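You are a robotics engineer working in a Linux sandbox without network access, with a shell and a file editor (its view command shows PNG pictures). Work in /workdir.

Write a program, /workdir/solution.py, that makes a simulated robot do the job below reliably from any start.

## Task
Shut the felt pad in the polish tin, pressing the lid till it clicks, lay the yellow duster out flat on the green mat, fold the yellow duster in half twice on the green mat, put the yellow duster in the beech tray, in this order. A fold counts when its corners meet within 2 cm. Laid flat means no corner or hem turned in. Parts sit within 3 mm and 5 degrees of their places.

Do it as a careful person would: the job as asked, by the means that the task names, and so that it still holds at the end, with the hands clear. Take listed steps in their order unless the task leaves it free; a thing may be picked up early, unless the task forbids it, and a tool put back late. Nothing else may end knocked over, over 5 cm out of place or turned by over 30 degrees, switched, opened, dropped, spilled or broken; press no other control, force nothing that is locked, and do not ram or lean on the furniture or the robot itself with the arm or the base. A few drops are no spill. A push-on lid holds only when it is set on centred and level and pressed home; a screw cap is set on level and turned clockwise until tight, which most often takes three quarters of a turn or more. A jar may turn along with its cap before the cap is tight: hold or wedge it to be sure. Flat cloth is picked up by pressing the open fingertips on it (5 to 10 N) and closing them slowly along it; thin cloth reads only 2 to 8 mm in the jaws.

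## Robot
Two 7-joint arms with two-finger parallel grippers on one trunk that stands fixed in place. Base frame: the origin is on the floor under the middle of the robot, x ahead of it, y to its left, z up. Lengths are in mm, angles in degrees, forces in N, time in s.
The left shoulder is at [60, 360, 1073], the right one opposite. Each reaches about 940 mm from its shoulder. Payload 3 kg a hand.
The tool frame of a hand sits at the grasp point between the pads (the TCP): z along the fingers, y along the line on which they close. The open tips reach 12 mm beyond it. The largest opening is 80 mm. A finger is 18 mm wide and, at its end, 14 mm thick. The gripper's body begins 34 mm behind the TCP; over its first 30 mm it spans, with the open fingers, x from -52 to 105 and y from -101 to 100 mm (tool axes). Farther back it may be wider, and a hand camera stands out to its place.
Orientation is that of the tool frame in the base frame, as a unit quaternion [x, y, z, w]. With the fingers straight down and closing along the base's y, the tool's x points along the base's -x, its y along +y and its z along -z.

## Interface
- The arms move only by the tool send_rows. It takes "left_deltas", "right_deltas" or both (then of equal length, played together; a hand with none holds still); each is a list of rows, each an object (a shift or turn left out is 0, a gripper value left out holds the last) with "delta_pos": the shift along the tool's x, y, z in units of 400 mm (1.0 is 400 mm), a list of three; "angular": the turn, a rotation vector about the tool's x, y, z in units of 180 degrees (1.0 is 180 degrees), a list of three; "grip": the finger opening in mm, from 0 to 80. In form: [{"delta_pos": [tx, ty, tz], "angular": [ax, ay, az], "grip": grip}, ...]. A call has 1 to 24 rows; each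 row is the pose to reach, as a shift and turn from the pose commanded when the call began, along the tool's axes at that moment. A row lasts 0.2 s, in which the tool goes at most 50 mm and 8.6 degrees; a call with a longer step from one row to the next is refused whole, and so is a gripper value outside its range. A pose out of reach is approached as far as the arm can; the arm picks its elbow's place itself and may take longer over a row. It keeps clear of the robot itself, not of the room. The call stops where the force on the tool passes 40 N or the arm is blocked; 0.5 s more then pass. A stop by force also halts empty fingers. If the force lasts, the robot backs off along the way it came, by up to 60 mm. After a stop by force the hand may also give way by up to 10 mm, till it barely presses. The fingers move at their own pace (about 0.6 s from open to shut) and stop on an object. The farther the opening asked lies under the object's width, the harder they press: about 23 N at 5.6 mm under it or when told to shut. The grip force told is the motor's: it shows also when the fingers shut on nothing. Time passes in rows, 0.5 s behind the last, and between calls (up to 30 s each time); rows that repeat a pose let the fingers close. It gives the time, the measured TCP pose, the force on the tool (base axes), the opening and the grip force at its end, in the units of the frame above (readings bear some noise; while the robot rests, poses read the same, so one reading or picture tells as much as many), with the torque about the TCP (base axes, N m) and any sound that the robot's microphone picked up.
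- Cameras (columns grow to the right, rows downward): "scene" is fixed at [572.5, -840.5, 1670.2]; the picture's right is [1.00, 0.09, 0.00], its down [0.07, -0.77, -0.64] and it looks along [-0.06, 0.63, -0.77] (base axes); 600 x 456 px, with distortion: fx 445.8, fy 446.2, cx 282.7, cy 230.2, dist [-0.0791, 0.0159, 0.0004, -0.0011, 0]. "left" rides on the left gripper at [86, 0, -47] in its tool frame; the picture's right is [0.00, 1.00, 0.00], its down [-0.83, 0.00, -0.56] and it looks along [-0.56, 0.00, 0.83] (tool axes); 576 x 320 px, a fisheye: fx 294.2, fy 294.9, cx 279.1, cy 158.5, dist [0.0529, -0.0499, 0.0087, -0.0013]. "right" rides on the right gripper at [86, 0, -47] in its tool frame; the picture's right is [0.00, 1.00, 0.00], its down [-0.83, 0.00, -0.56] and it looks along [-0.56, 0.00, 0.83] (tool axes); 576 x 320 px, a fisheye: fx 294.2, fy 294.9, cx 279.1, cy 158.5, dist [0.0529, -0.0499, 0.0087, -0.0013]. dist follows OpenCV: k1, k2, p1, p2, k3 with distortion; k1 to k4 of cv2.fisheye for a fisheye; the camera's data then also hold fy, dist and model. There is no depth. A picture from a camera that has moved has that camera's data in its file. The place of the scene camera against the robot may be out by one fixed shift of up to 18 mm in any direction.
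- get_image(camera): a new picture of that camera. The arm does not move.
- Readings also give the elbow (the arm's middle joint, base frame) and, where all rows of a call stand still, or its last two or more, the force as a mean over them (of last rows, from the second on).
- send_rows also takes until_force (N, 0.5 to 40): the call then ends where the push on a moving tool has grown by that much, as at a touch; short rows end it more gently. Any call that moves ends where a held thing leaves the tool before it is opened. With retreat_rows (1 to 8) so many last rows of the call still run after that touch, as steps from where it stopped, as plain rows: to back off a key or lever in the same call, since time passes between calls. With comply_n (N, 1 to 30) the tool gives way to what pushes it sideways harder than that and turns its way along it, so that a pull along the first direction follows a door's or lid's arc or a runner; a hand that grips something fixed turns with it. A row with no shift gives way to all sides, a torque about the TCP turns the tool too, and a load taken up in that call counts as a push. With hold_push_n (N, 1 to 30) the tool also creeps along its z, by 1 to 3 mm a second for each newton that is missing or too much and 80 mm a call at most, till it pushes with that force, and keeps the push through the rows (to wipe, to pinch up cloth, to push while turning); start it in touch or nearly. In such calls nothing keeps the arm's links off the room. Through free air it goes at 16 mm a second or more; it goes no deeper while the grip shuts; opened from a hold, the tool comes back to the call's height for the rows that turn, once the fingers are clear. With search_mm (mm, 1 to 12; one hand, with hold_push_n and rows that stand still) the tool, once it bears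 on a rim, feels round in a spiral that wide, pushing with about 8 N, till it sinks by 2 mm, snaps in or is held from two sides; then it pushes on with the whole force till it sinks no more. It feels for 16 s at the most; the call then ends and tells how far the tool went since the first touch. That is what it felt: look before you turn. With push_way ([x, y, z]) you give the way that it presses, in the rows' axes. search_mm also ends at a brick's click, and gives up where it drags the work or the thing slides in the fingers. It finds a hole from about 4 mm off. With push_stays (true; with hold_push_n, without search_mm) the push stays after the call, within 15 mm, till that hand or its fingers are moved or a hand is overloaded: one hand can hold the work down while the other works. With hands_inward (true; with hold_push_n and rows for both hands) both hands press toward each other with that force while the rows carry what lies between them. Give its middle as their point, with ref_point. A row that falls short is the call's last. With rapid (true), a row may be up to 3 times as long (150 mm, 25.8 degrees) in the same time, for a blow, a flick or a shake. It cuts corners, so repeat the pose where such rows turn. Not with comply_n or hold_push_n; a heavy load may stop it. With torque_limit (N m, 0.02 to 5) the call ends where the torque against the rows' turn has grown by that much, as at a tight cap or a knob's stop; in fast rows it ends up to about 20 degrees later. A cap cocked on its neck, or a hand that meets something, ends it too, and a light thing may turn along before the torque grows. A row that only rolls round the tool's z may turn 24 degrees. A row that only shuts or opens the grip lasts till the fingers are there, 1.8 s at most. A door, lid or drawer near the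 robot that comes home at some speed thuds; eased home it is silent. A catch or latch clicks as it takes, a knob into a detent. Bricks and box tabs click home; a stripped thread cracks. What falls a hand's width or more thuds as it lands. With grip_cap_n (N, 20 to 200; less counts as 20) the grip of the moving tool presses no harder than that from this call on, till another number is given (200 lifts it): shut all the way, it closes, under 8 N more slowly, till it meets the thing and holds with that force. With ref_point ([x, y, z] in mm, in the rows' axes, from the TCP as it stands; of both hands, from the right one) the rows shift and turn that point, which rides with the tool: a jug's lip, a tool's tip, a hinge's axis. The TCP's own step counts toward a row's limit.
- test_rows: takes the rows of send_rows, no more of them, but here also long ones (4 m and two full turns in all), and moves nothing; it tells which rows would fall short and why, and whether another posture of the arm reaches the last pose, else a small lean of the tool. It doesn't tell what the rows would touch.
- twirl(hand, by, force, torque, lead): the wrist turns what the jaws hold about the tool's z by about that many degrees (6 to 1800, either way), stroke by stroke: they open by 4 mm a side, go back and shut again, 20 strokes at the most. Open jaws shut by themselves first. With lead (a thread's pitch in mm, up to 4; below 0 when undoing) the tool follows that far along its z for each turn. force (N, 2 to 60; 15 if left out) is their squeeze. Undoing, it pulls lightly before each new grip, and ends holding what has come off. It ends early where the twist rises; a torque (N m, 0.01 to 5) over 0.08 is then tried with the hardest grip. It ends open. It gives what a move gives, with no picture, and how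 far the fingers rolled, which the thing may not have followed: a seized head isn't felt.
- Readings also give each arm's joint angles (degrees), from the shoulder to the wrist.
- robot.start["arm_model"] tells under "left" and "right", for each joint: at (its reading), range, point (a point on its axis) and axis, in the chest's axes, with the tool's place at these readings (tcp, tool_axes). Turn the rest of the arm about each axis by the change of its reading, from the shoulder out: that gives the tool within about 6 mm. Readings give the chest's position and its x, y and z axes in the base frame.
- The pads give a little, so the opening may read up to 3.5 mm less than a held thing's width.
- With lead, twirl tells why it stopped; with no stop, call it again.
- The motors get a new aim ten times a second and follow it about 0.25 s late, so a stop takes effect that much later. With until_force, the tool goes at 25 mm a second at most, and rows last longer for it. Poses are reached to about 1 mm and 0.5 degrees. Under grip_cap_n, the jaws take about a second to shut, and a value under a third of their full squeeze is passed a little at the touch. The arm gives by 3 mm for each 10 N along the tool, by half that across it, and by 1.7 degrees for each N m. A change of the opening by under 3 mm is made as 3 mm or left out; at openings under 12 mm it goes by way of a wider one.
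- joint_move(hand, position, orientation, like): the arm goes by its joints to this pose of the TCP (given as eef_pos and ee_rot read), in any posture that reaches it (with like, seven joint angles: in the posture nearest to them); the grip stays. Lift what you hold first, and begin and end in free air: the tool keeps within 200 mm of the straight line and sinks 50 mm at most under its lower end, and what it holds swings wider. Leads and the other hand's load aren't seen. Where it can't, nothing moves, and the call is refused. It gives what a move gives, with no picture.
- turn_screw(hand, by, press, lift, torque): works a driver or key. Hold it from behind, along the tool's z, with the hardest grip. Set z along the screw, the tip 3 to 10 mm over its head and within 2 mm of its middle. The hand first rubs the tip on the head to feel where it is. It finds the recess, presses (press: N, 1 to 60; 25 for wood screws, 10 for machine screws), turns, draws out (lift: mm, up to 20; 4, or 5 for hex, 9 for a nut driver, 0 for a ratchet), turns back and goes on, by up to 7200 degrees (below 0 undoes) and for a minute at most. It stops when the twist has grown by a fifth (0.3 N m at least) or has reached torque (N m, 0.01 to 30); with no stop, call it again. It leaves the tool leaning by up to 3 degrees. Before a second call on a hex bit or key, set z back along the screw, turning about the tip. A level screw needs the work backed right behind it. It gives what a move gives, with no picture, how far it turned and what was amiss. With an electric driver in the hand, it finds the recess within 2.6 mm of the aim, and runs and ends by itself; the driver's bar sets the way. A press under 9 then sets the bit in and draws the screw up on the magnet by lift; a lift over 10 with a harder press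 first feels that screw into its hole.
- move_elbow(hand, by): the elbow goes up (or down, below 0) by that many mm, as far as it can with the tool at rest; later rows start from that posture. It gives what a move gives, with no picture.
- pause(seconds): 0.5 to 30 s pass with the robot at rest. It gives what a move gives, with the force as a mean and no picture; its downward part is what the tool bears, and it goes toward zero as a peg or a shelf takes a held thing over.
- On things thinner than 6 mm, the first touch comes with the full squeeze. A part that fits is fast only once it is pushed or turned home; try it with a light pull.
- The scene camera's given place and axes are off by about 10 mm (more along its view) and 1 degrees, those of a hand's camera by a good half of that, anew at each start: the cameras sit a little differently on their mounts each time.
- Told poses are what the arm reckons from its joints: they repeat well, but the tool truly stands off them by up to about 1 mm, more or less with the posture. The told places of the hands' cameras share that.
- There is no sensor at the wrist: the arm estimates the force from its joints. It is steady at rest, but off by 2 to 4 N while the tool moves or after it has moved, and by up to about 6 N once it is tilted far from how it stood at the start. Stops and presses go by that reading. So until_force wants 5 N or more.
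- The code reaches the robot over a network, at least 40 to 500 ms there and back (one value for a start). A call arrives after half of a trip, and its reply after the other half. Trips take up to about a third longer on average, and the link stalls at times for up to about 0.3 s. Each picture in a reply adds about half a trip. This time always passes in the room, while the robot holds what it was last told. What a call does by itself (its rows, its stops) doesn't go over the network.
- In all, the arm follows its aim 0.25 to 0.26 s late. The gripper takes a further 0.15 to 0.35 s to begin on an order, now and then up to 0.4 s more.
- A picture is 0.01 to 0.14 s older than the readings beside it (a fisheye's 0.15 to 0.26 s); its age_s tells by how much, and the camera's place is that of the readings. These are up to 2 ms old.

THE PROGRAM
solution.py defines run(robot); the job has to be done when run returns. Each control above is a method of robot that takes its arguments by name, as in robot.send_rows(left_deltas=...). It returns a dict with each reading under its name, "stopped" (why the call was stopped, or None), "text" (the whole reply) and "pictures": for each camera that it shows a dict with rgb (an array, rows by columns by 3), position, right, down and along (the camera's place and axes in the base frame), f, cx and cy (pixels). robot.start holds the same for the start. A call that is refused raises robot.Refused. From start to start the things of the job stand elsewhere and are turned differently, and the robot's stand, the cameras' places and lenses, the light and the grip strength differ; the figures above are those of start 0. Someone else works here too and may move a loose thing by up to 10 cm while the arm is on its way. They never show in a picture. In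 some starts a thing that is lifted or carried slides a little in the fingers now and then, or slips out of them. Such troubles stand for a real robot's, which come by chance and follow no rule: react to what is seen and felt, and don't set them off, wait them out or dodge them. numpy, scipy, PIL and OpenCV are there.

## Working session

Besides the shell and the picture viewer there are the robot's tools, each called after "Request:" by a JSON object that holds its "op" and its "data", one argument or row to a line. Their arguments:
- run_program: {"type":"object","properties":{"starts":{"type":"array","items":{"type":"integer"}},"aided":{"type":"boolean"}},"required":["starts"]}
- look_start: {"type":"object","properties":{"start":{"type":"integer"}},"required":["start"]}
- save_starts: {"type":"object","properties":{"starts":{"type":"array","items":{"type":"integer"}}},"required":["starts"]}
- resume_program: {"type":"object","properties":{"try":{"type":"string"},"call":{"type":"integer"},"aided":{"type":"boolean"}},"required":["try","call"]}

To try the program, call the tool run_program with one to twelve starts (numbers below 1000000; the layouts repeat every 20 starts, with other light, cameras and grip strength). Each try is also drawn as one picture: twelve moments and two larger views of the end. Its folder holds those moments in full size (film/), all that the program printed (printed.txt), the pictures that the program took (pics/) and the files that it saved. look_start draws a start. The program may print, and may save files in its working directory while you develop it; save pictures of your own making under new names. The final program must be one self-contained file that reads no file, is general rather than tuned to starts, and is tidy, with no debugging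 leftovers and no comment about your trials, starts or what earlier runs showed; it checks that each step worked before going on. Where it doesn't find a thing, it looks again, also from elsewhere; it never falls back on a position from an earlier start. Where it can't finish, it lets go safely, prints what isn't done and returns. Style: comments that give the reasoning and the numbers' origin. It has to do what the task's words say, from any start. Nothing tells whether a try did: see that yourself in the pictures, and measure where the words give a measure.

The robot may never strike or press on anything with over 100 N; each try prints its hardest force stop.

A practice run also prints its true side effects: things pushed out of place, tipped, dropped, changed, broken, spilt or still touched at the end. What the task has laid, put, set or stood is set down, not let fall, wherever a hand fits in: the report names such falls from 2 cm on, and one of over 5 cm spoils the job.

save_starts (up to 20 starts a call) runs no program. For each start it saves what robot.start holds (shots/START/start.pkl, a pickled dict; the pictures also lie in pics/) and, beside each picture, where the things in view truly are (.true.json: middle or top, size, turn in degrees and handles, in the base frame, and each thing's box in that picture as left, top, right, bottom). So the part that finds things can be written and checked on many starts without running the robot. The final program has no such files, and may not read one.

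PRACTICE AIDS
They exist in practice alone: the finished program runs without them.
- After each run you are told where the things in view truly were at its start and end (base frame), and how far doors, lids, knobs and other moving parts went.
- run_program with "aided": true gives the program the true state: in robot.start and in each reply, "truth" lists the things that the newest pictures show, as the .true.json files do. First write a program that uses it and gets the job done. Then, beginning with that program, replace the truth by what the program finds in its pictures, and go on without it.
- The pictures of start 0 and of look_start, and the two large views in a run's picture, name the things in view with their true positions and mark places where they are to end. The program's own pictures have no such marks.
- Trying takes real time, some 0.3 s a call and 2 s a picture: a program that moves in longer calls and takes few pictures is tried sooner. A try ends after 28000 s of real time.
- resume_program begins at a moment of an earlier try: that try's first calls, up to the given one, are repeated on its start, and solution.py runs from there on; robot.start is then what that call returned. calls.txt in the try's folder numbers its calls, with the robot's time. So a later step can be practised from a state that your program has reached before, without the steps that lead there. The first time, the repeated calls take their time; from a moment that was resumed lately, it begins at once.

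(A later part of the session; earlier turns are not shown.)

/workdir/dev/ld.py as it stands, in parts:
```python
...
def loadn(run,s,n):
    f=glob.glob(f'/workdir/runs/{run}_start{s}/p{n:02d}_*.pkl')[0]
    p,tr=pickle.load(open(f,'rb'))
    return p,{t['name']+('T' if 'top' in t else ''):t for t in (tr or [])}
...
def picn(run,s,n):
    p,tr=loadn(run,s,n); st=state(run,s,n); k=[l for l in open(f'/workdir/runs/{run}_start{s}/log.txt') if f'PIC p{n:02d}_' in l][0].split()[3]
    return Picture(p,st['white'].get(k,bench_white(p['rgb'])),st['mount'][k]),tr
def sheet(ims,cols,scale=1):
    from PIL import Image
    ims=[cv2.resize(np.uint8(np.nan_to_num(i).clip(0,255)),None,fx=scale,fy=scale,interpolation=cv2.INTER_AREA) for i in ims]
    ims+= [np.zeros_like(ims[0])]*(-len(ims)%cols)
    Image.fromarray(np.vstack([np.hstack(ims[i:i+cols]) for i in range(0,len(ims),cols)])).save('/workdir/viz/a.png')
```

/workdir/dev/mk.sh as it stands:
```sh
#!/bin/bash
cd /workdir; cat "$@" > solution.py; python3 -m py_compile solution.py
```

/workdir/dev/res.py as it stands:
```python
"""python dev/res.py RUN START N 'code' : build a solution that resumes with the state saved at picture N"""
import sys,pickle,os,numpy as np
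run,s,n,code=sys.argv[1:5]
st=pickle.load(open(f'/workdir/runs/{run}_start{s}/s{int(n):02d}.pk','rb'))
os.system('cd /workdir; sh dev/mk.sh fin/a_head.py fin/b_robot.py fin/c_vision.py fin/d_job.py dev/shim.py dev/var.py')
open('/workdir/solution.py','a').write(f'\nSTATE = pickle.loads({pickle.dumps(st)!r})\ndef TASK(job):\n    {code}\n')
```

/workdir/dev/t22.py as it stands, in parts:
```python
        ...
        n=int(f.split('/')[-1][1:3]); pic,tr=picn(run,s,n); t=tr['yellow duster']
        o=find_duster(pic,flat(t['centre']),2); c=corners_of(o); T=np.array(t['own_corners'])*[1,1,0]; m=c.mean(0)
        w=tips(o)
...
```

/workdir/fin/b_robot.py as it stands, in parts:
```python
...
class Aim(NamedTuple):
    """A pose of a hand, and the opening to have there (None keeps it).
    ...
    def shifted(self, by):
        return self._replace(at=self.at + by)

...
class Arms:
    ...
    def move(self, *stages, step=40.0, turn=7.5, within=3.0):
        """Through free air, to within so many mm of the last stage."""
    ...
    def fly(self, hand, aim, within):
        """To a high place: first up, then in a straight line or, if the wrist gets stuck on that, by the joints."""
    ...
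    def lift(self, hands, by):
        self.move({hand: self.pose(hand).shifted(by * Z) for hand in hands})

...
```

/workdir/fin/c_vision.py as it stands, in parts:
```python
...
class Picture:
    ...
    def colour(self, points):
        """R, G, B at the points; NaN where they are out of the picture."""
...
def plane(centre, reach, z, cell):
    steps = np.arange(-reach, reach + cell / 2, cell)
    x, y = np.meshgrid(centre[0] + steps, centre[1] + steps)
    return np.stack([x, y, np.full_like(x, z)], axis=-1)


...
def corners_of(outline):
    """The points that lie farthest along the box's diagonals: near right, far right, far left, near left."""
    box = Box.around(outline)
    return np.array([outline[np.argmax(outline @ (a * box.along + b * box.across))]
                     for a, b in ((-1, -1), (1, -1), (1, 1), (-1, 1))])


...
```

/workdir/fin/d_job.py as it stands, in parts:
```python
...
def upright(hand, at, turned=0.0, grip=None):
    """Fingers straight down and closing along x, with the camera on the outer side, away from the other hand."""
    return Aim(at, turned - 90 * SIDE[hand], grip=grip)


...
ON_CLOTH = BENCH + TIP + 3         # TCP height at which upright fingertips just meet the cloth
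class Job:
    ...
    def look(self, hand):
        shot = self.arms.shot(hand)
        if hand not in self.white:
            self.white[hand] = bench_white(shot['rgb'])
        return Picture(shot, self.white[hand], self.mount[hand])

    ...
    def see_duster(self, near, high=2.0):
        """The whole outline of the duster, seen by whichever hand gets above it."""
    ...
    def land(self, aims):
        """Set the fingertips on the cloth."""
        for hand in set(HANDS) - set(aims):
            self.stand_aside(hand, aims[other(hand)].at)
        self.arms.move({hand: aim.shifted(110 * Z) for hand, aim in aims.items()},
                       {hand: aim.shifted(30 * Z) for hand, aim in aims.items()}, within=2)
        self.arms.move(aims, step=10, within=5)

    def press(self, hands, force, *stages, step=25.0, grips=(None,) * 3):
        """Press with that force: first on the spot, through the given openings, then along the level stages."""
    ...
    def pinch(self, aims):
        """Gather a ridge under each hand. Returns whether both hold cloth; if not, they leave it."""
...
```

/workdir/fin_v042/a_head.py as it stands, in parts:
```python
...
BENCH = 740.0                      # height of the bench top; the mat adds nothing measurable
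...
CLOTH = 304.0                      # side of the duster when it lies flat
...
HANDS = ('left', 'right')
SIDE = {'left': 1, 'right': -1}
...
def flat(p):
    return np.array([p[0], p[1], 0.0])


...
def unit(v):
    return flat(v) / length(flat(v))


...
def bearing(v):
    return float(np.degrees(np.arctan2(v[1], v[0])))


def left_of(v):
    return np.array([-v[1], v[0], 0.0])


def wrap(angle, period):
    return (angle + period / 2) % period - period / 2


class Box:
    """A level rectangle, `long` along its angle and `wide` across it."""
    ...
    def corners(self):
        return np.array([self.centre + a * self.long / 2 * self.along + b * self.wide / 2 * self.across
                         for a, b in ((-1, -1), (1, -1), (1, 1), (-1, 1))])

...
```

View /workdir/viz/a.png

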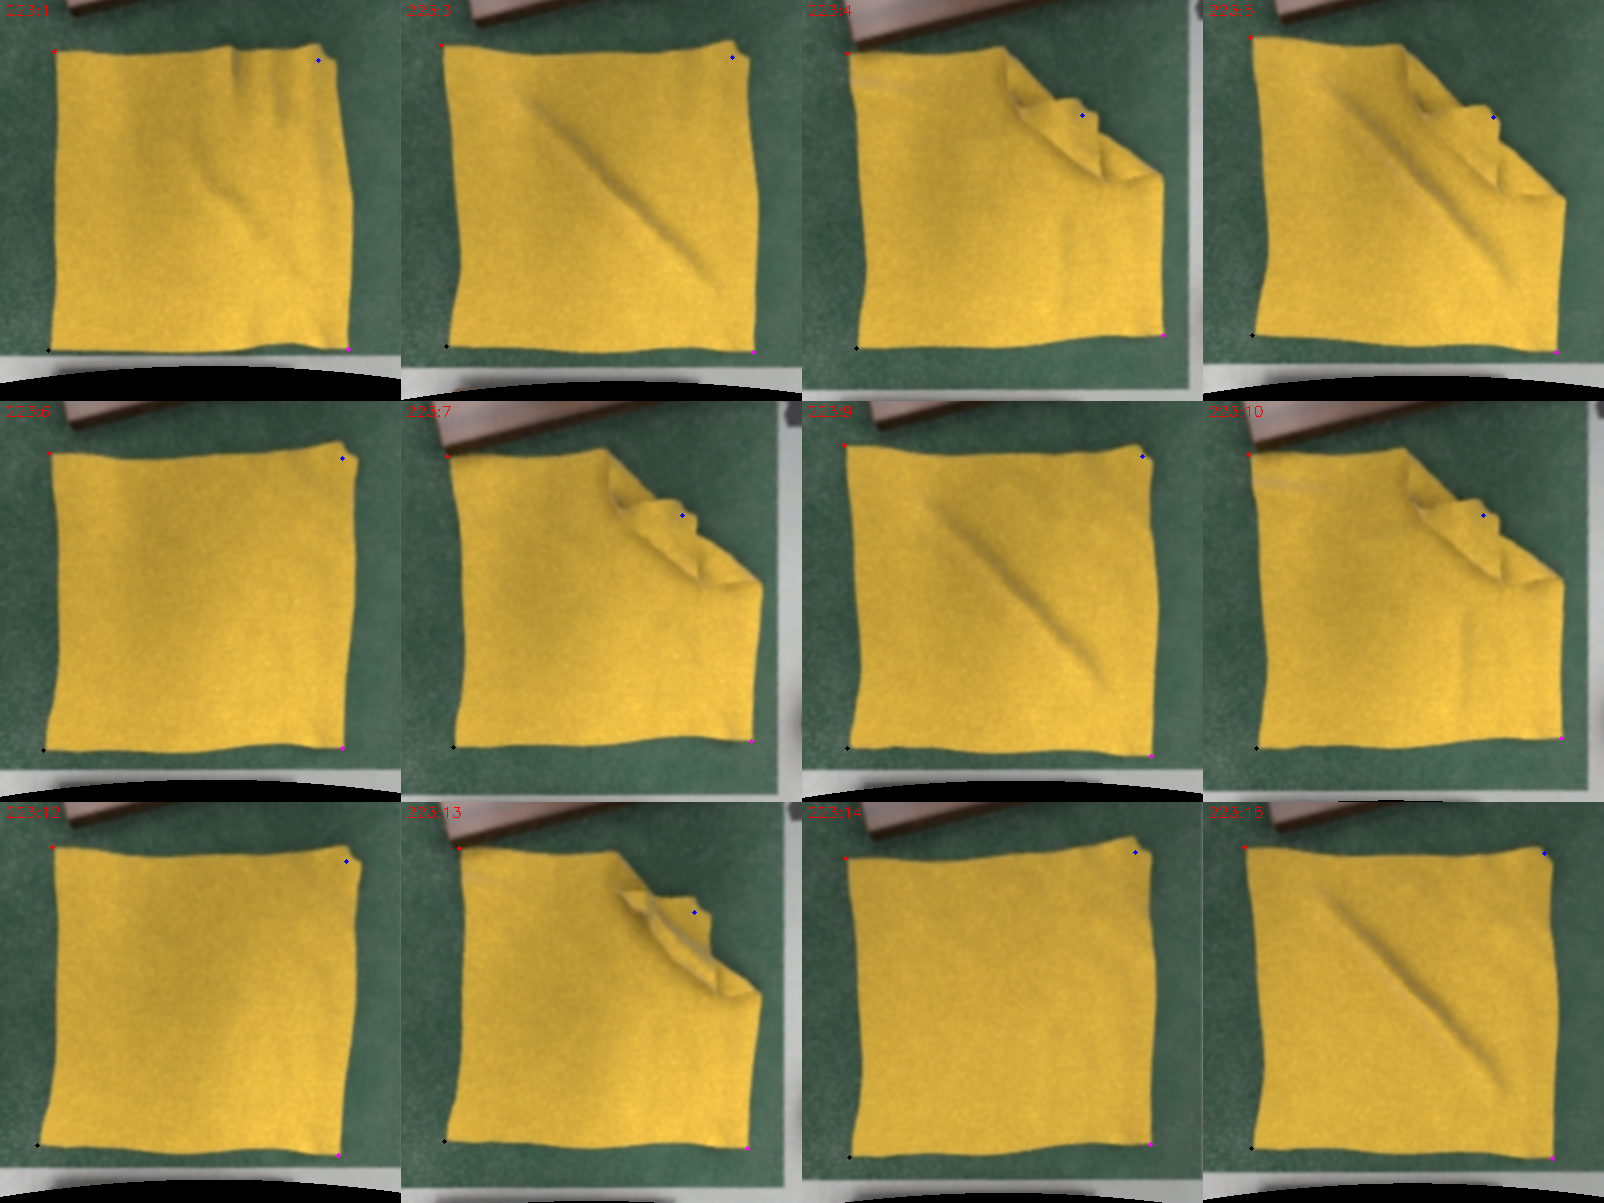

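```bash
cd /workdir; cat > /tmp/task.py <<'EOF'
outline = job.see_duster(job.lane); corners = corners_of(outline); end = 2
    hand, inward = 'left', unit(corners.mean(axis=0) - corners[end])
    aim = upright(hand, corners[end] + 55 * inward + (ON_CLOTH - 1) * Z, wrap(bearing(inward), 180), 40)
    job.pinch({hand: aim})
    job.arms.fly('right', Aim(flat(aim.at) + [95, -150, BENCH + 50], -60, pitch=-25, grip=80), 30)
    for far, high in ((0, 20), (0, 45), (0, 70), (0, 110), (10, 50), (25, 35), (50, 10)):
        job.arms.move({hand: aim._replace(grip=0).shifted(far * inward + high * Z)}, step=10, within=8); job.look('right')
EOF
python dev/res.py 044 223 33 "$(cat /tmp/task.py)"
```

```text
(no output)
```

Request:
{"op": "resume_program", "data": {
  "try": "044_start223",
  "call": 167,
  "aided": true
}}

```text
start 223: the program crashed; ended at 270 s after 15 calls; force stops 0; side effects: pk cloth is still touched; picture: runs/046_start223/film.png
truly, at the start (base frame, mm): polish tin middle [797.0, -227.0, 760.0], turned -96.0 degrees; felt pad middle [684.0, -434.0, 749.0], turned 109.0 degrees; red tin lid middle [732.0, -544.0, 748.0], turned -136.0 degrees; yellow duster middle [570.0, 139.0, 765.0], its own corners [[476.0, 42.0, 761.0], [407.0, 86.0, 761.0], [666.0, 239.0, 774.0], [735.0, 188.0, 761.0]], 38% lying open; green mat top [538.0, -100.0, 740.0], turned -90.0 degrees; beech tray top [509.0, -421.0, 746.0], turned -93.0 degrees; polished walnut board middle [570.0, 139.0, 750.0], turned -69.0 degrees; beech tray middle [509.0, -421.0, 753.0], turned -93.0 degrees; raised ash panel middle [563.0, 385.0, 808.0], turned -90.0 degrees; raised ash panel middle [633.0, 385.0, 808.0], turned -90.0 degrees; oak end rail middle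 [418.0, 360.0, 750.0], turned -91.0 degrees; oak double grooved rail middle [418.0, 430.0, 750.0], turned -88.0 degrees
truly, at the end (base frame, mm): polish tin middle [799.0, -227.0, 760.0], turned -97.0 degrees; red tin lid middle [799.0, -227.0, 778.0], turned -143.0 degrees; yellow duster middle [551.0, -133.0, 745.0], its own corners [[399.0, 12.0, 741.0], [649.0, -22.0, 741.0], [703.0, -278.0, 741.0], [401.0, -284.0, 741.0]], 92% lying open; green mat top [538.0, -100.0, 740.0], turned -90.0 degrees; beech tray top [509.0, -438.0, 746.0], turned -90.0 degrees; polished walnut board middle [569.0, 166.0, 750.0], turned -76.0 degrees; beech tray middle [509.0, -438.0, 753.0], turned -90.0 degrees; raised ash panel middle [633.0, 385.0, 808.0], turned -90.0 degrees; raised ash panel middle [563.0, 385.0, 808.0], turned -90.0 degrees; oak end rail middle [418.0, 360.0, 750.0], turned -91.0 degrees
Traceback (most recent call last):
  File "solution.py", line 1360, in _resumed
    TASK(job)
    ~~~~^^^^^
  File "solution.py", line 1371, in TASK
    job.arms.move({hand: aim._replace(grip=0).shifted(far * inward + high * Z)}, step=10, within=8); job.look('right')
    ~~~~~~~~~~~~~^^^^^^^^^^^^^^^^^^^^^^^^^^^^^^^^^^^^^^^^^^^^^^^^^^^^^^^^^^^^^^^^^^^^^^^^^^^^^^^^^^
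  File "solution.py", line 210, in move
    raise OutOfReach('a place is out of reach')
<run_path>.OutOfReach: a place is out of reach
```

```bash
cd /workdir; sed -i "s/\[95, -150, BENCH + 50\], -60, pitch=-25/[50, -190, BENCH + 45], 100, pitch=-35/" /tmp/task.py; python dev/res.py 044 223 33 "$(cat /tmp/task.py)"
```

```text
(no output)
```

Request:
{"op": "resume_program", "data": {
  "try": "044_start223",
  "call": 167,
  "aided": true
}}

```text
start 223: the program ran to its end; ended at 279 s after 30 calls; force stops 0; side effects: pk cloth is still touched; picture: runs/047_start223/film.png
truly, at the start (base frame, mm): polish tin middle [797.0, -227.0, 760.0], turned -96.0 degrees; felt pad middle [684.0, -434.0, 749.0], turned 109.0 degrees; red tin lid middle [732.0, -544.0, 748.0], turned -136.0 degrees; yellow duster middle [570.0, 139.0, 765.0], its own corners [[476.0, 42.0, 761.0], [407.0, 86.0, 761.0], [666.0, 239.0, 774.0], [735.0, 188.0, 761.0]], 38% lying open; green mat top [538.0, -100.0, 740.0], turned -90.0 degrees; beech tray top [509.0, -421.0, 746.0], turned -93.0 degrees; polished walnut board middle [570.0, 139.0, 750.0], turned -69.0 degrees; beech tray middle [509.0, -421.0, 753.0], turned -93.0 degrees; raised ash panel middle [563.0, 385.0, 808.0], turned -90.0 degrees; raised ash panel middle [633.0, 385.0, 808.0], turned -90.0 degrees; oak end rail middle [418.0, 360.0, 750.0], turned -91.0 degrees; oak double grooved rail middle [418.0, 430.0, 750.0], turned -88.0 degrees
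truly, at the end (base frame, mm): polish tin middle [799.0, -227.0, 760.0], turned -97.0 degrees; red tin lid middle [799.0, -227.0, 778.0], turned -143.0 degrees; yellow duster middle [567.0, -112.0, 743.0], its own corners [[443.0, 46.0, 741.0], [631.0, -44.0, 742.0], [730.0, -231.0, 741.0], [424.0, -256.0, 741.0]], 77% lying open; green mat top [538.0, -100.0, 740.0], turned -90.0 degrees; beech tray top [509.0, -438.0, 746.0], turned -90.0 degrees; polished walnut board middle [569.0, 166.0, 750.0], turned -76.0 degrees; beech tray middle [509.0, -438.0, 753.0], turned -90.0 degrees
```

```bash
cd /workdir; cat > dev/raw.py <<'EOF'
exec(open('/workdir/dev/ld.py').read())
run,s=sys.argv[1:3]; ims=[]
for n in sys.argv[3:]:
    p,tr=loadn(run,s,int(n)); ims.append(np.float32(p['rgb'])[20:260,140:440])
sheet(ims,4,1.3)
EOF
grep -E "PIC|TASK" runs/047_start223/log.txt | cut -c1-130; python dev/raw.py 047 223 2 3 4 5 6 7 8
```

```text
#3 PIC p01_TASK-see_duster right ([[399, 6, 741], [663, -3, 741], [693, -292, 741], [393, -293, 741]], 0.94, 754.0)
#8 t=255.6 TASK/pinch n=2  l [631.1, -29.0, 754.1] F[0, 1, 3] o2.2   
#9 t=258.4 TASK/fly n=10  r [679.7, -220.2, 784.5] F[2, 0, 1] o79.8   
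#10 t=259.5 _resumed/TASK n=2  l [629.6, -29.1, 772.0] F[-1, 0, -2] o2.2   
#12 PIC p02__resumed-TASK right ([[403, 15, 741], [654, -16, 741], [703, -280, 741], [401, -283, 741]], 0.93, 769.0)
#13 t=262.4 _resumed/TASK n=3  l [629.2, -29.0, 799.0] F[-1, 1, -3] o2.2   
#15 PIC p03__resumed-TASK right ([[404, 17, 741], [627, -34, 748], [707, -272, 741], [404, -282, 741]], 0.9, 797.0)
#16 t=265.1 _resumed/TASK n=3  l [630.2, -29.3, 824.4] F[1, 0, -3] o2.2   
#18 PIC p04__resumed-TASK right ([[417, 26, 741], [627, -34, 774], [715, -260, 741], [410, -274, 741]], 0.87, 822.0)
#19 t=267.9 _resumed/TASK n=4  l [629.5, -29.0, 863.7] F[-1, 0, -3] o2.2   
#21 PIC p05__resumed-TASK right ([[444, 45, 741], [627, -35, 814], [731, -230, 741], [424, -256, 741]], 0.79, 861.0)
#22 t=271.5 _resumed/TASK n=7  l [623.7, -37.0, 804.2] F[0, 0, 0] o2.2   
#24 PIC p06__resumed-TASK right ([[444, 46, 741], [627, -33, 756], [730, -231, 741], [424, -256, 741]], 0.8, 802.0)
#25 t=274.2 _resumed/TASK n=3  l [613.5, -48.3, 789.0] F[0, -1, -2] o2.2   
#27 PIC p07__resumed-TASK right ([[444, 46, 741], [627, -37, 745], [730, -231, 741], [424, -256, 741]], 0.79, 787.0)
#28 t=277.1 _resumed/TASK n=4  l [598.9, -67.7, 764.2] F[0, 0, -2] o2.2   
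#30 PIC p08__resumed-TASK right ([[443, 46, 741], [631, -44, 742], [730, -231, 741], [424, -256, 741]], 0.77, 766.0)
```

View /workdir/viz/a.png

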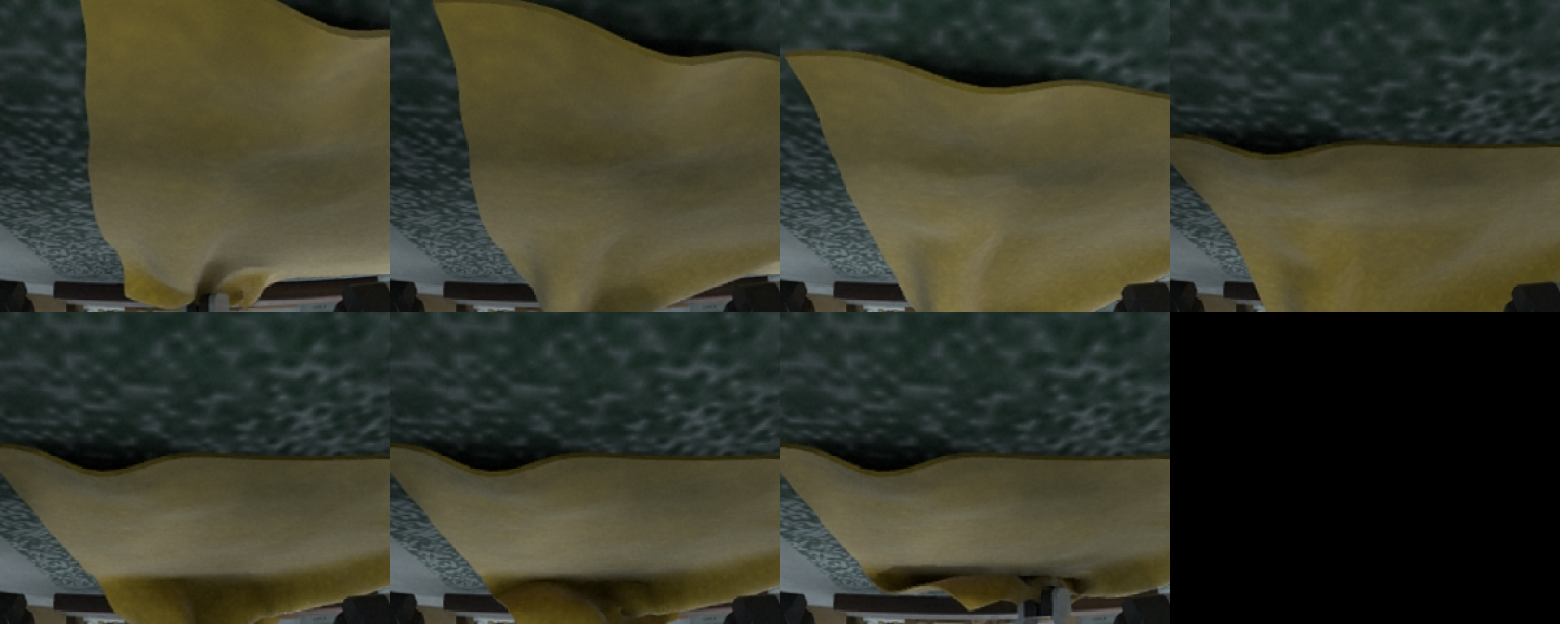

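```bash
cd /workdir; cat > /tmp/task.py <<'EOF'
for inside, force, far in ((8, 4, 45), (20, 3, 50), (2, 8, 45)):
        outline = job.see_duster(job.lane); corners = corners_of(outline); end = 2
        hand, inward = 'left', unit(corners.mean(axis=0) - corners[end])
        near = outline[(outline - corners[end]) @ inward < 8]; tip = corners[end] + left_of(inward) * ((near - corners[end]) @ left_of(inward)).mean()
        aim = upright(hand, tip + inside * inward + (ON_CLOTH) * Z, wrap(bearing(inward), 180), 0)
        job.land({hand: aim}); job.press([hand], force, {hand: aim.shifted(far * inward)}, step=5); job.arms.lift([hand], 60)
        outline = job.see_duster(job.lane); corners = corners_of(outline)
        square = Box(job.lane, 0, CLOTH + 6, CLOTH + 6).corners()
        ends = {'left': 2, 'right': 0}; way = unit(corners[2] - corners[0])
        aims = {hand: upright(hand, corners[end] - 32 * SIDE[hand] * way + ON_CLOTH * Z, grip=0) for hand, end in ends.items()}
        job.land(aims); job.press(HANDS, 5, {hand: aims[hand].shifted(square[end] - corners[end]) for hand, end in ends.items()}, step=4); job.arms.lift(HANDS, 60)
    job.see_duster(job.lane)
EOF
python dev/res.py 044 223 33 "$(cat /tmp/task.py)"
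```

```text
(no output)
```

Request:
{"op": "resume_program", "data": {
  "try": "044_start223",
  "call": 167,
  "aided": true
}}

```text
start 223: the program ran to its end; ended at 365 s after 71 calls; force stops 0; side effects: none; picture: runs/048_start223/film.png
truly, at the start (base frame, mm): polish tin middle [797.0, -227.0, 760.0], turned -96.0 degrees; felt pad middle [684.0, -434.0, 749.0], turned 109.0 degrees; red tin lid middle [732.0, -544.0, 748.0], turned -136.0 degrees; yellow duster middle [570.0, 139.0, 765.0], its own corners [[476.0, 42.0, 761.0], [407.0, 86.0, 761.0], [666.0, 239.0, 774.0], [735.0, 188.0, 761.0]], 38% lying open; green mat top [538.0, -100.0, 740.0], turned -90.0 degrees; beech tray top [509.0, -421.0, 746.0], turned -93.0 degrees; polished walnut board middle [570.0, 139.0, 750.0], turned -69.0 degrees; beech tray middle [509.0, -421.0, 753.0], turned -93.0 degrees; raised ash panel middle [563.0, 385.0, 808.0], turned -90.0 degrees; raised ash panel middle [633.0, 385.0, 808.0], turned -90.0 degrees; oak end rail middle [418.0, 360.0, 750.0], turned -91.0 degrees; oak double grooved rail middle [418.0, 430.0, 750.0], turned -88.0 degrees
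truly, at the end (base frame, mm): polish tin middle [799.0, -227.0, 760.0], turned -97.0 degrees; red tin lid middle [799.0, -227.0, 778.0], turned -143.0 degrees; yellow duster middle [551.0, -129.0, 741.0], its own corners [[407.0, 21.0, 741.0], [691.0, 11.0, 741.0], [691.0, -280.0, 741.0], [388.0, -274.0, 741.0]], 96% lying open; green mat top [538.0, -100.0, 740.0], turned -90.0 degrees; beech tray top [509.0, -438.0, 746.0], turned -90.0 degrees; raised ash panel middle [563.0, 385.0, 808.0], turned -90.0 degrees; raised ash panel middle [633.0, 385.0, 808.0], turned -90.0 degrees; oak end rail middle [418.0, 360.0, 750.0], turned -91.0 degrees; polished walnut board middle [569.0, 166.0, 750.0], turned -76.0 degrees; oak double grooved rail middle [418.0, 430.0, 750.0], turned -88.0 degrees; oak end rail middle [418.0, 500.0, 750.0], turned -85.0 degrees
```

```bash
cd /workdir; cat > dev/zoom.py <<'EOF'
"""python dev/zoom.py RUN START corner n... : close top views of one true corner"""
exec(open('/workdir/dev/ld.py').read())
run,s,k=sys.argv[1],int(sys.argv[2]),int(sys.argv[3]); ims=[]
for n in sys.argv[4:]:
    pic,tr=picn(run,s,int(n)); m=np.array(tr['yellow duster']['own_corners'][k]); g=plane(m-[20,20,0],70,BENCH+2,0.6); im=np.nan_to_num(pic.colour(g)); im=np.ascontiguousarray((im*(200/np.percentile(im,90))).clip(0,255))
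    cv2.circle(im,(150,150),2,(0,0,255),-1); im=np.ascontiguousarray(im[::-1]); cv2.putText(im,n,(5,15),0,.5,(255,0,0),1); ims.append(im)
sheet(ims,7)
EOF
python dev/zoom.py 048 223 1 1 2 3 4 5 6 7
```

```text
(no output)
```

View /workdir/viz/a.png

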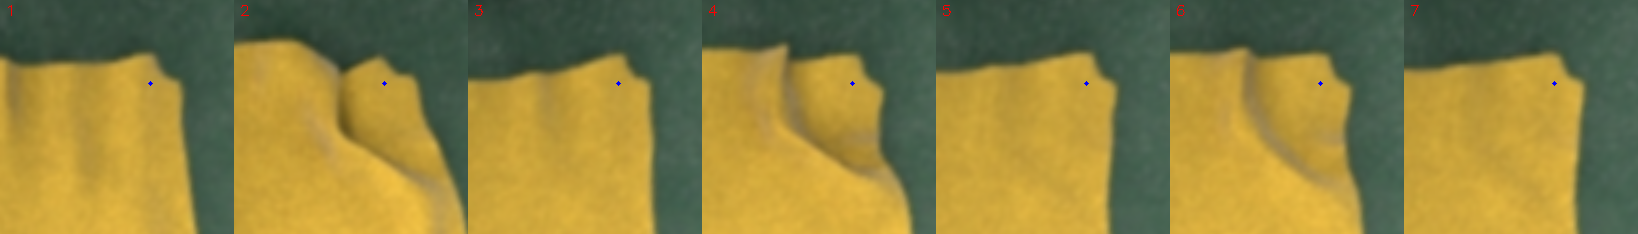

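```bash
cd /workdir; wc -l fin/*; cat fin/a_head.py fin/b_robot.py
```

```text
  106 fin/a_head.py
  145 fin/b_robot.py
  314 fin/c_vision.py
  749 fin/d_job.py
 1314 total
"""Shut the felt pad in the polish tin; lay the duster flat on the mat, fold it twice, put it in the tray.

Everything is located with the two hand cameras, which are first calibrated against the mat's edges.
Lengths are in mm and angles in degrees, in the base frame. The bench and the mat are square to the
robot, with the mat's tray side to the right (-y) and its board side to the left (+y).
"""
from typing import NamedTuple

import cv2
import numpy as np
from scipy.ndimage import gaussian_filter1d
from scipy.optimize import least_squares
from scipy.spatial.transform import Rotation

# Sizes of the things, as measured on them. Places are never assumed.
BENCH = 740.0                      # height of the bench top; the mat adds nothing measurable
MAT = 420.0, 400.0                 # along x and along y
TRAY_SIDE, TRAY_HIGH, TRAY_WALL, TRAY_FLOOR = 236.0, 26.0, 7.0, 6.0
BOARD, BOARD_HIGH = (360.0, 170.0), 20.0
TIN_RADIUS, TIN_HIGH, TIN_MOUTH, TIN_RED = 28.0, 40.2, 24.8, 26.5   # mouth: inner radius; red: height of the paint
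LID_RADIUS, LID_HIGH, SHUT_HIGH = 28.7, 14.5, 44.5                  # shut: height of the tin with its lid home
PAD_RADIUS, PAD_HIGH = 20.0, 15.2
CLOTH = 304.0                      # side of the duster when it lies flat

TIP, FINGER = 12.0, 14.0           # the tips reach this far beyond the TCP and are this thick
HANDS = ('left', 'right')
SIDE = {'left': 1, 'right': -1}
X, Y, Z = np.eye(3)


class Unfinished(Exception):
    """A step could not be completed."""


class OutOfReach(Unfinished):
    """An arm could not follow its line."""


# ---------------------------------------------------------------- geometry

def flat(p):
    return np.array([p[0], p[1], 0.0])


def length(v):
    return float(np.linalg.norm(v))


def unit(v):
    return flat(v) / length(flat(v))


def heading(angle):
    """Level unit vector, or one per angle."""
    a = np.radians(angle)
    return np.stack([np.cos(a), np.sin(a), np.zeros_like(a)], axis=-1)


def bearing(v):
    return float(np.degrees(np.arctan2(v[1], v[0])))


def left_of(v):
    return np.array([-v[1], v[0], 0.0])


def wrap(angle, period):
    return (angle + period / 2) % period - period / 2


class Box:
    """A level rectangle, `long` along its angle and `wide` across it."""

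    def __init__(self, centre, angle, long, wide):
        self.centre, self.angle, self.long, self.wide = flat(centre), float(angle), float(long), float(wide)
        self.along, self.across = heading(self.angle), heading(self.angle + 90)

    @classmethod
    def around(cls, points, near=0.0):
        """The smallest box around the points, with its angle within 45 degrees of `near`."""
        centre, size, angle = cv2.minAreaRect(np.float32(points[:, :2]))
        turned = near + wrap(angle - near, 90)
        swap = round((angle - turned) / 90) % 2
        return cls(centre, turned, size[swap], size[1 - swap])

    def toward(self, other, share):
        return Box(self.centre + (other.centre - self.centre) * share, self.angle + (other.angle - self.angle) * share,
                   self.long, self.wide)

    def corners(self):
        return np.array([self.centre + a * self.long / 2 * self.along + b * self.wide / 2 * self.across
                         for a, b in ((-1, -1), (1, -1), (1, 1), (-1, 1))])

    def gap(self, point):
        """Distance of a point from the box, negative inside it."""
        return -cv2.pointPolygonTest(np.float32(self.corners()[:, :2]), (float(point[0]), float(point[1])), True)

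    def rim(self, count=60):
        """Points along the four sides, with their outward normals."""
        corners = self.corners()
        share = np.linspace(0.03, 0.97, count)[:, None]
        sides = list(zip(corners, np.roll(corners, -1, axis=0)))
        return (np.vstack([p + (q - p) * share for p, q in sides]),
                np.vstack([np.tile(-left_of(unit(q - p)), (count, 1)) for p, q in sides]))


# ---------------------------------------------------------------- the arms

DOWN = Rotation.from_quat([0, 1, 0, 0])
# Joint angles with the elbow swung outward. From there a hand rolls near the trunk without straightening its wrist.
ELBOW_OUT = [-50, 45, 95, 145, -50, 60, -10]


class Aim(NamedTuple):
    """A pose of a hand, and the opening to have there (None keeps it).

    At yaw 0 the camera is on the robot's side of the fingers. A positive pitch swings the fingers
    toward the camera's side; roll swings them along the line on which they close."""
    at: np.ndarray
    yaw: float
    roll: float = 0.0
    pitch: float = 0.0
    grip: float = None

    def turn(self):
        return Rotation.from_euler('ZXY', self[1:4], degrees=True) * DOWN

    def shifted(self, by):
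        return self._replace(at=self.at + by)

    def toward(self, other, share):
        return Aim(*(a + (b - a) * share for a, b in zip(self[:4], other[:4])), other.grip)


def shoulder(hand):
    return np.array([60.0, 360.0 * SIDE[hand], 1073.0])


def spare_reach(hand, aim):
    """How far the arm is from being stretched out. The wrist lies 207 behind the TCP and 88 toward the
    shoulder, and gets 712 from the shoulder."""
    along = aim.turn().apply(Z)
    out = aim.at - shoulder(hand)
    out -= along * (out @ along)
    return 712 - length(aim.at - 207 * along - 88 * out / length(out) - shoulder(hand))


def within_reach(hand, aim):
    while spare_reach(hand, aim) < 15:
        aim = aim.shifted(5 * unit(shoulder(hand) - aim.at))
    return aim


class Arms:
    """Moves in the base frame. Every call starts from the measured pose, so no error is carried along."""

    def __init__(self, robot):
        self.robot, self.state = robot, robot.start

    def pose(self, hand):
        at = np.array(self.state[hand + '_eef_pos'], float)
        yaw, roll, pitch = (Rotation.from_quat(self.state[hand + '_ee_rot']) * DOWN.inv()).as_euler('ZXY', degrees=True)
        middle = bearing(at - shoulder(hand)) - 45 * SIDE[hand]      # the middle of the last joint's range
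        return Aim(at, middle + wrap(yaw - middle, 360), roll, pitch)

    def opening(self, hand):
        return self.state[hand + '_opening']

    def play(self, rows, **options):
        """One call; each row maps hands to aims. Returns whether it ended at a touch that was asked for."""
        for hand in rows[0]:
            start = self.pose(hand)
            back = start.turn().inv()
            options[hand + '_deltas'] = [
                {'delta_pos': list(back.apply(aim.at - start.at) / 400),
                 'angular': list((back * aim.turn()).as_rotvec() / np.pi),
                 **({} if aim.grip is None else {'grip': float(aim.grip)})} for aim in (row[hand] for row in rows)]
        self.state = self.robot.send_rows(**options)
        stopped = self.state['stopped']
        if stopped and 'as was asked' not in stopped:
            raise Unfinished(f'a move was stopped ({stopped})')
        return bool(stopped)

    def rows(self, stages, step, turn):
        """Straight lines through the stages, in rows of at most `step` mm and `turn` degrees."""
        rows, last = [], {hand: self.pose(hand) for hand in stages[0]}
        for stage in stages:
            count = int(np.ceil(max(max(length(aim.at - last[hand].at) / step,
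                                        length(np.subtract(aim[1:4], last[hand][1:4])) / turn, 1)
                                    for hand, aim in stage.items())))
            rows += [{hand: last[hand].toward(aim, (i + 1) / count) for hand, aim in stage.items()} for i in range(count)]
            last = stage
        return rows

    def miss(self, stage):
        return max(length(aim.at - self.pose(hand).at) for hand, aim in stage.items())

    def move(self, *stages, step=40.0, turn=7.5, within=3.0):
        """Through free air, to within so many mm of the last stage."""
        rows = self.rows(stages, step, turn)
        while rows:
            # An arm that lags or fell short at the end of a call first catches up with its line.
            rows = self.rows(rows[:1], 45.0, 8.0) + rows[1:]
            self.play(rows[:24])
            rows = rows[24:]
        for _ in range(2):
            if self.miss(stages[-1]) > within:
                self.play(self.rows(stages[-1:], 20.0, 4.0)[:24])
        if self.miss(stages[-1]) > within + 6:
            raise OutOfReach('a place is out of reach')

    def swing(self, hand, aim):
        """By the joints, into a known posture, if there is a way. The hand may sink by 50 mm, so both ends must be high."""
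        try:
            self.state = self.robot.joint_move(hand=hand, position=list(aim.at), orientation=list(aim.turn().as_quat()), like=ELBOW_OUT)
        except self.robot.Refused:
            return                 # nothing has moved; the next move shows whether the present posture will do
        if self.state['stopped']:
            raise Unfinished(f"a move was stopped ({self.state['stopped']})")

    def fly(self, hand, aim, within):
        """To a high place: first up, then in a straight line or, if the wrist gets stuck on that, by the joints."""
        self.rise(hand, min(aim.at[2], BENCH + 140))
        try:
            self.move({hand: aim}, within=within)
        except OutOfReach:
            self.rise(hand, BENCH + 200)
            self.swing(hand, aim._replace(at=flat(aim.at) + max(aim.at[2], BENCH + 220) * Z))
            self.move({hand: aim}, within=within)

    def rise(self, hand, z):
        pose = self.pose(hand)
        if pose.at[2] < z - 5:
            self.move({hand: pose.shifted((z - pose.at[2]) * Z)}, within=20)

    def feel(self, stage, force=7):
        """Slowly toward the stage; returns whether something was touched on the way."""
        return self.play(self.rows([stage], 4.0, 4.0), until_force=force)

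    def grip(self, hands, opening, cap=40):
        self.state = self.robot.send_rows(**{hand + '_deltas': [{'grip': opening}] for hand in hands}, grip_cap_n=cap)

    def lift(self, hands, by):
        self.move({hand: self.pose(hand).shifted(by * Z) for hand in hands})

    def shot(self, hand):
        """The fisheyes' pictures are a quarter of a second old, so the arm first comes to rest."""
        self.state = self.robot.pause(seconds=0.5)
        return self.robot.get_image(camera=hand)['pictures'][hand]
```

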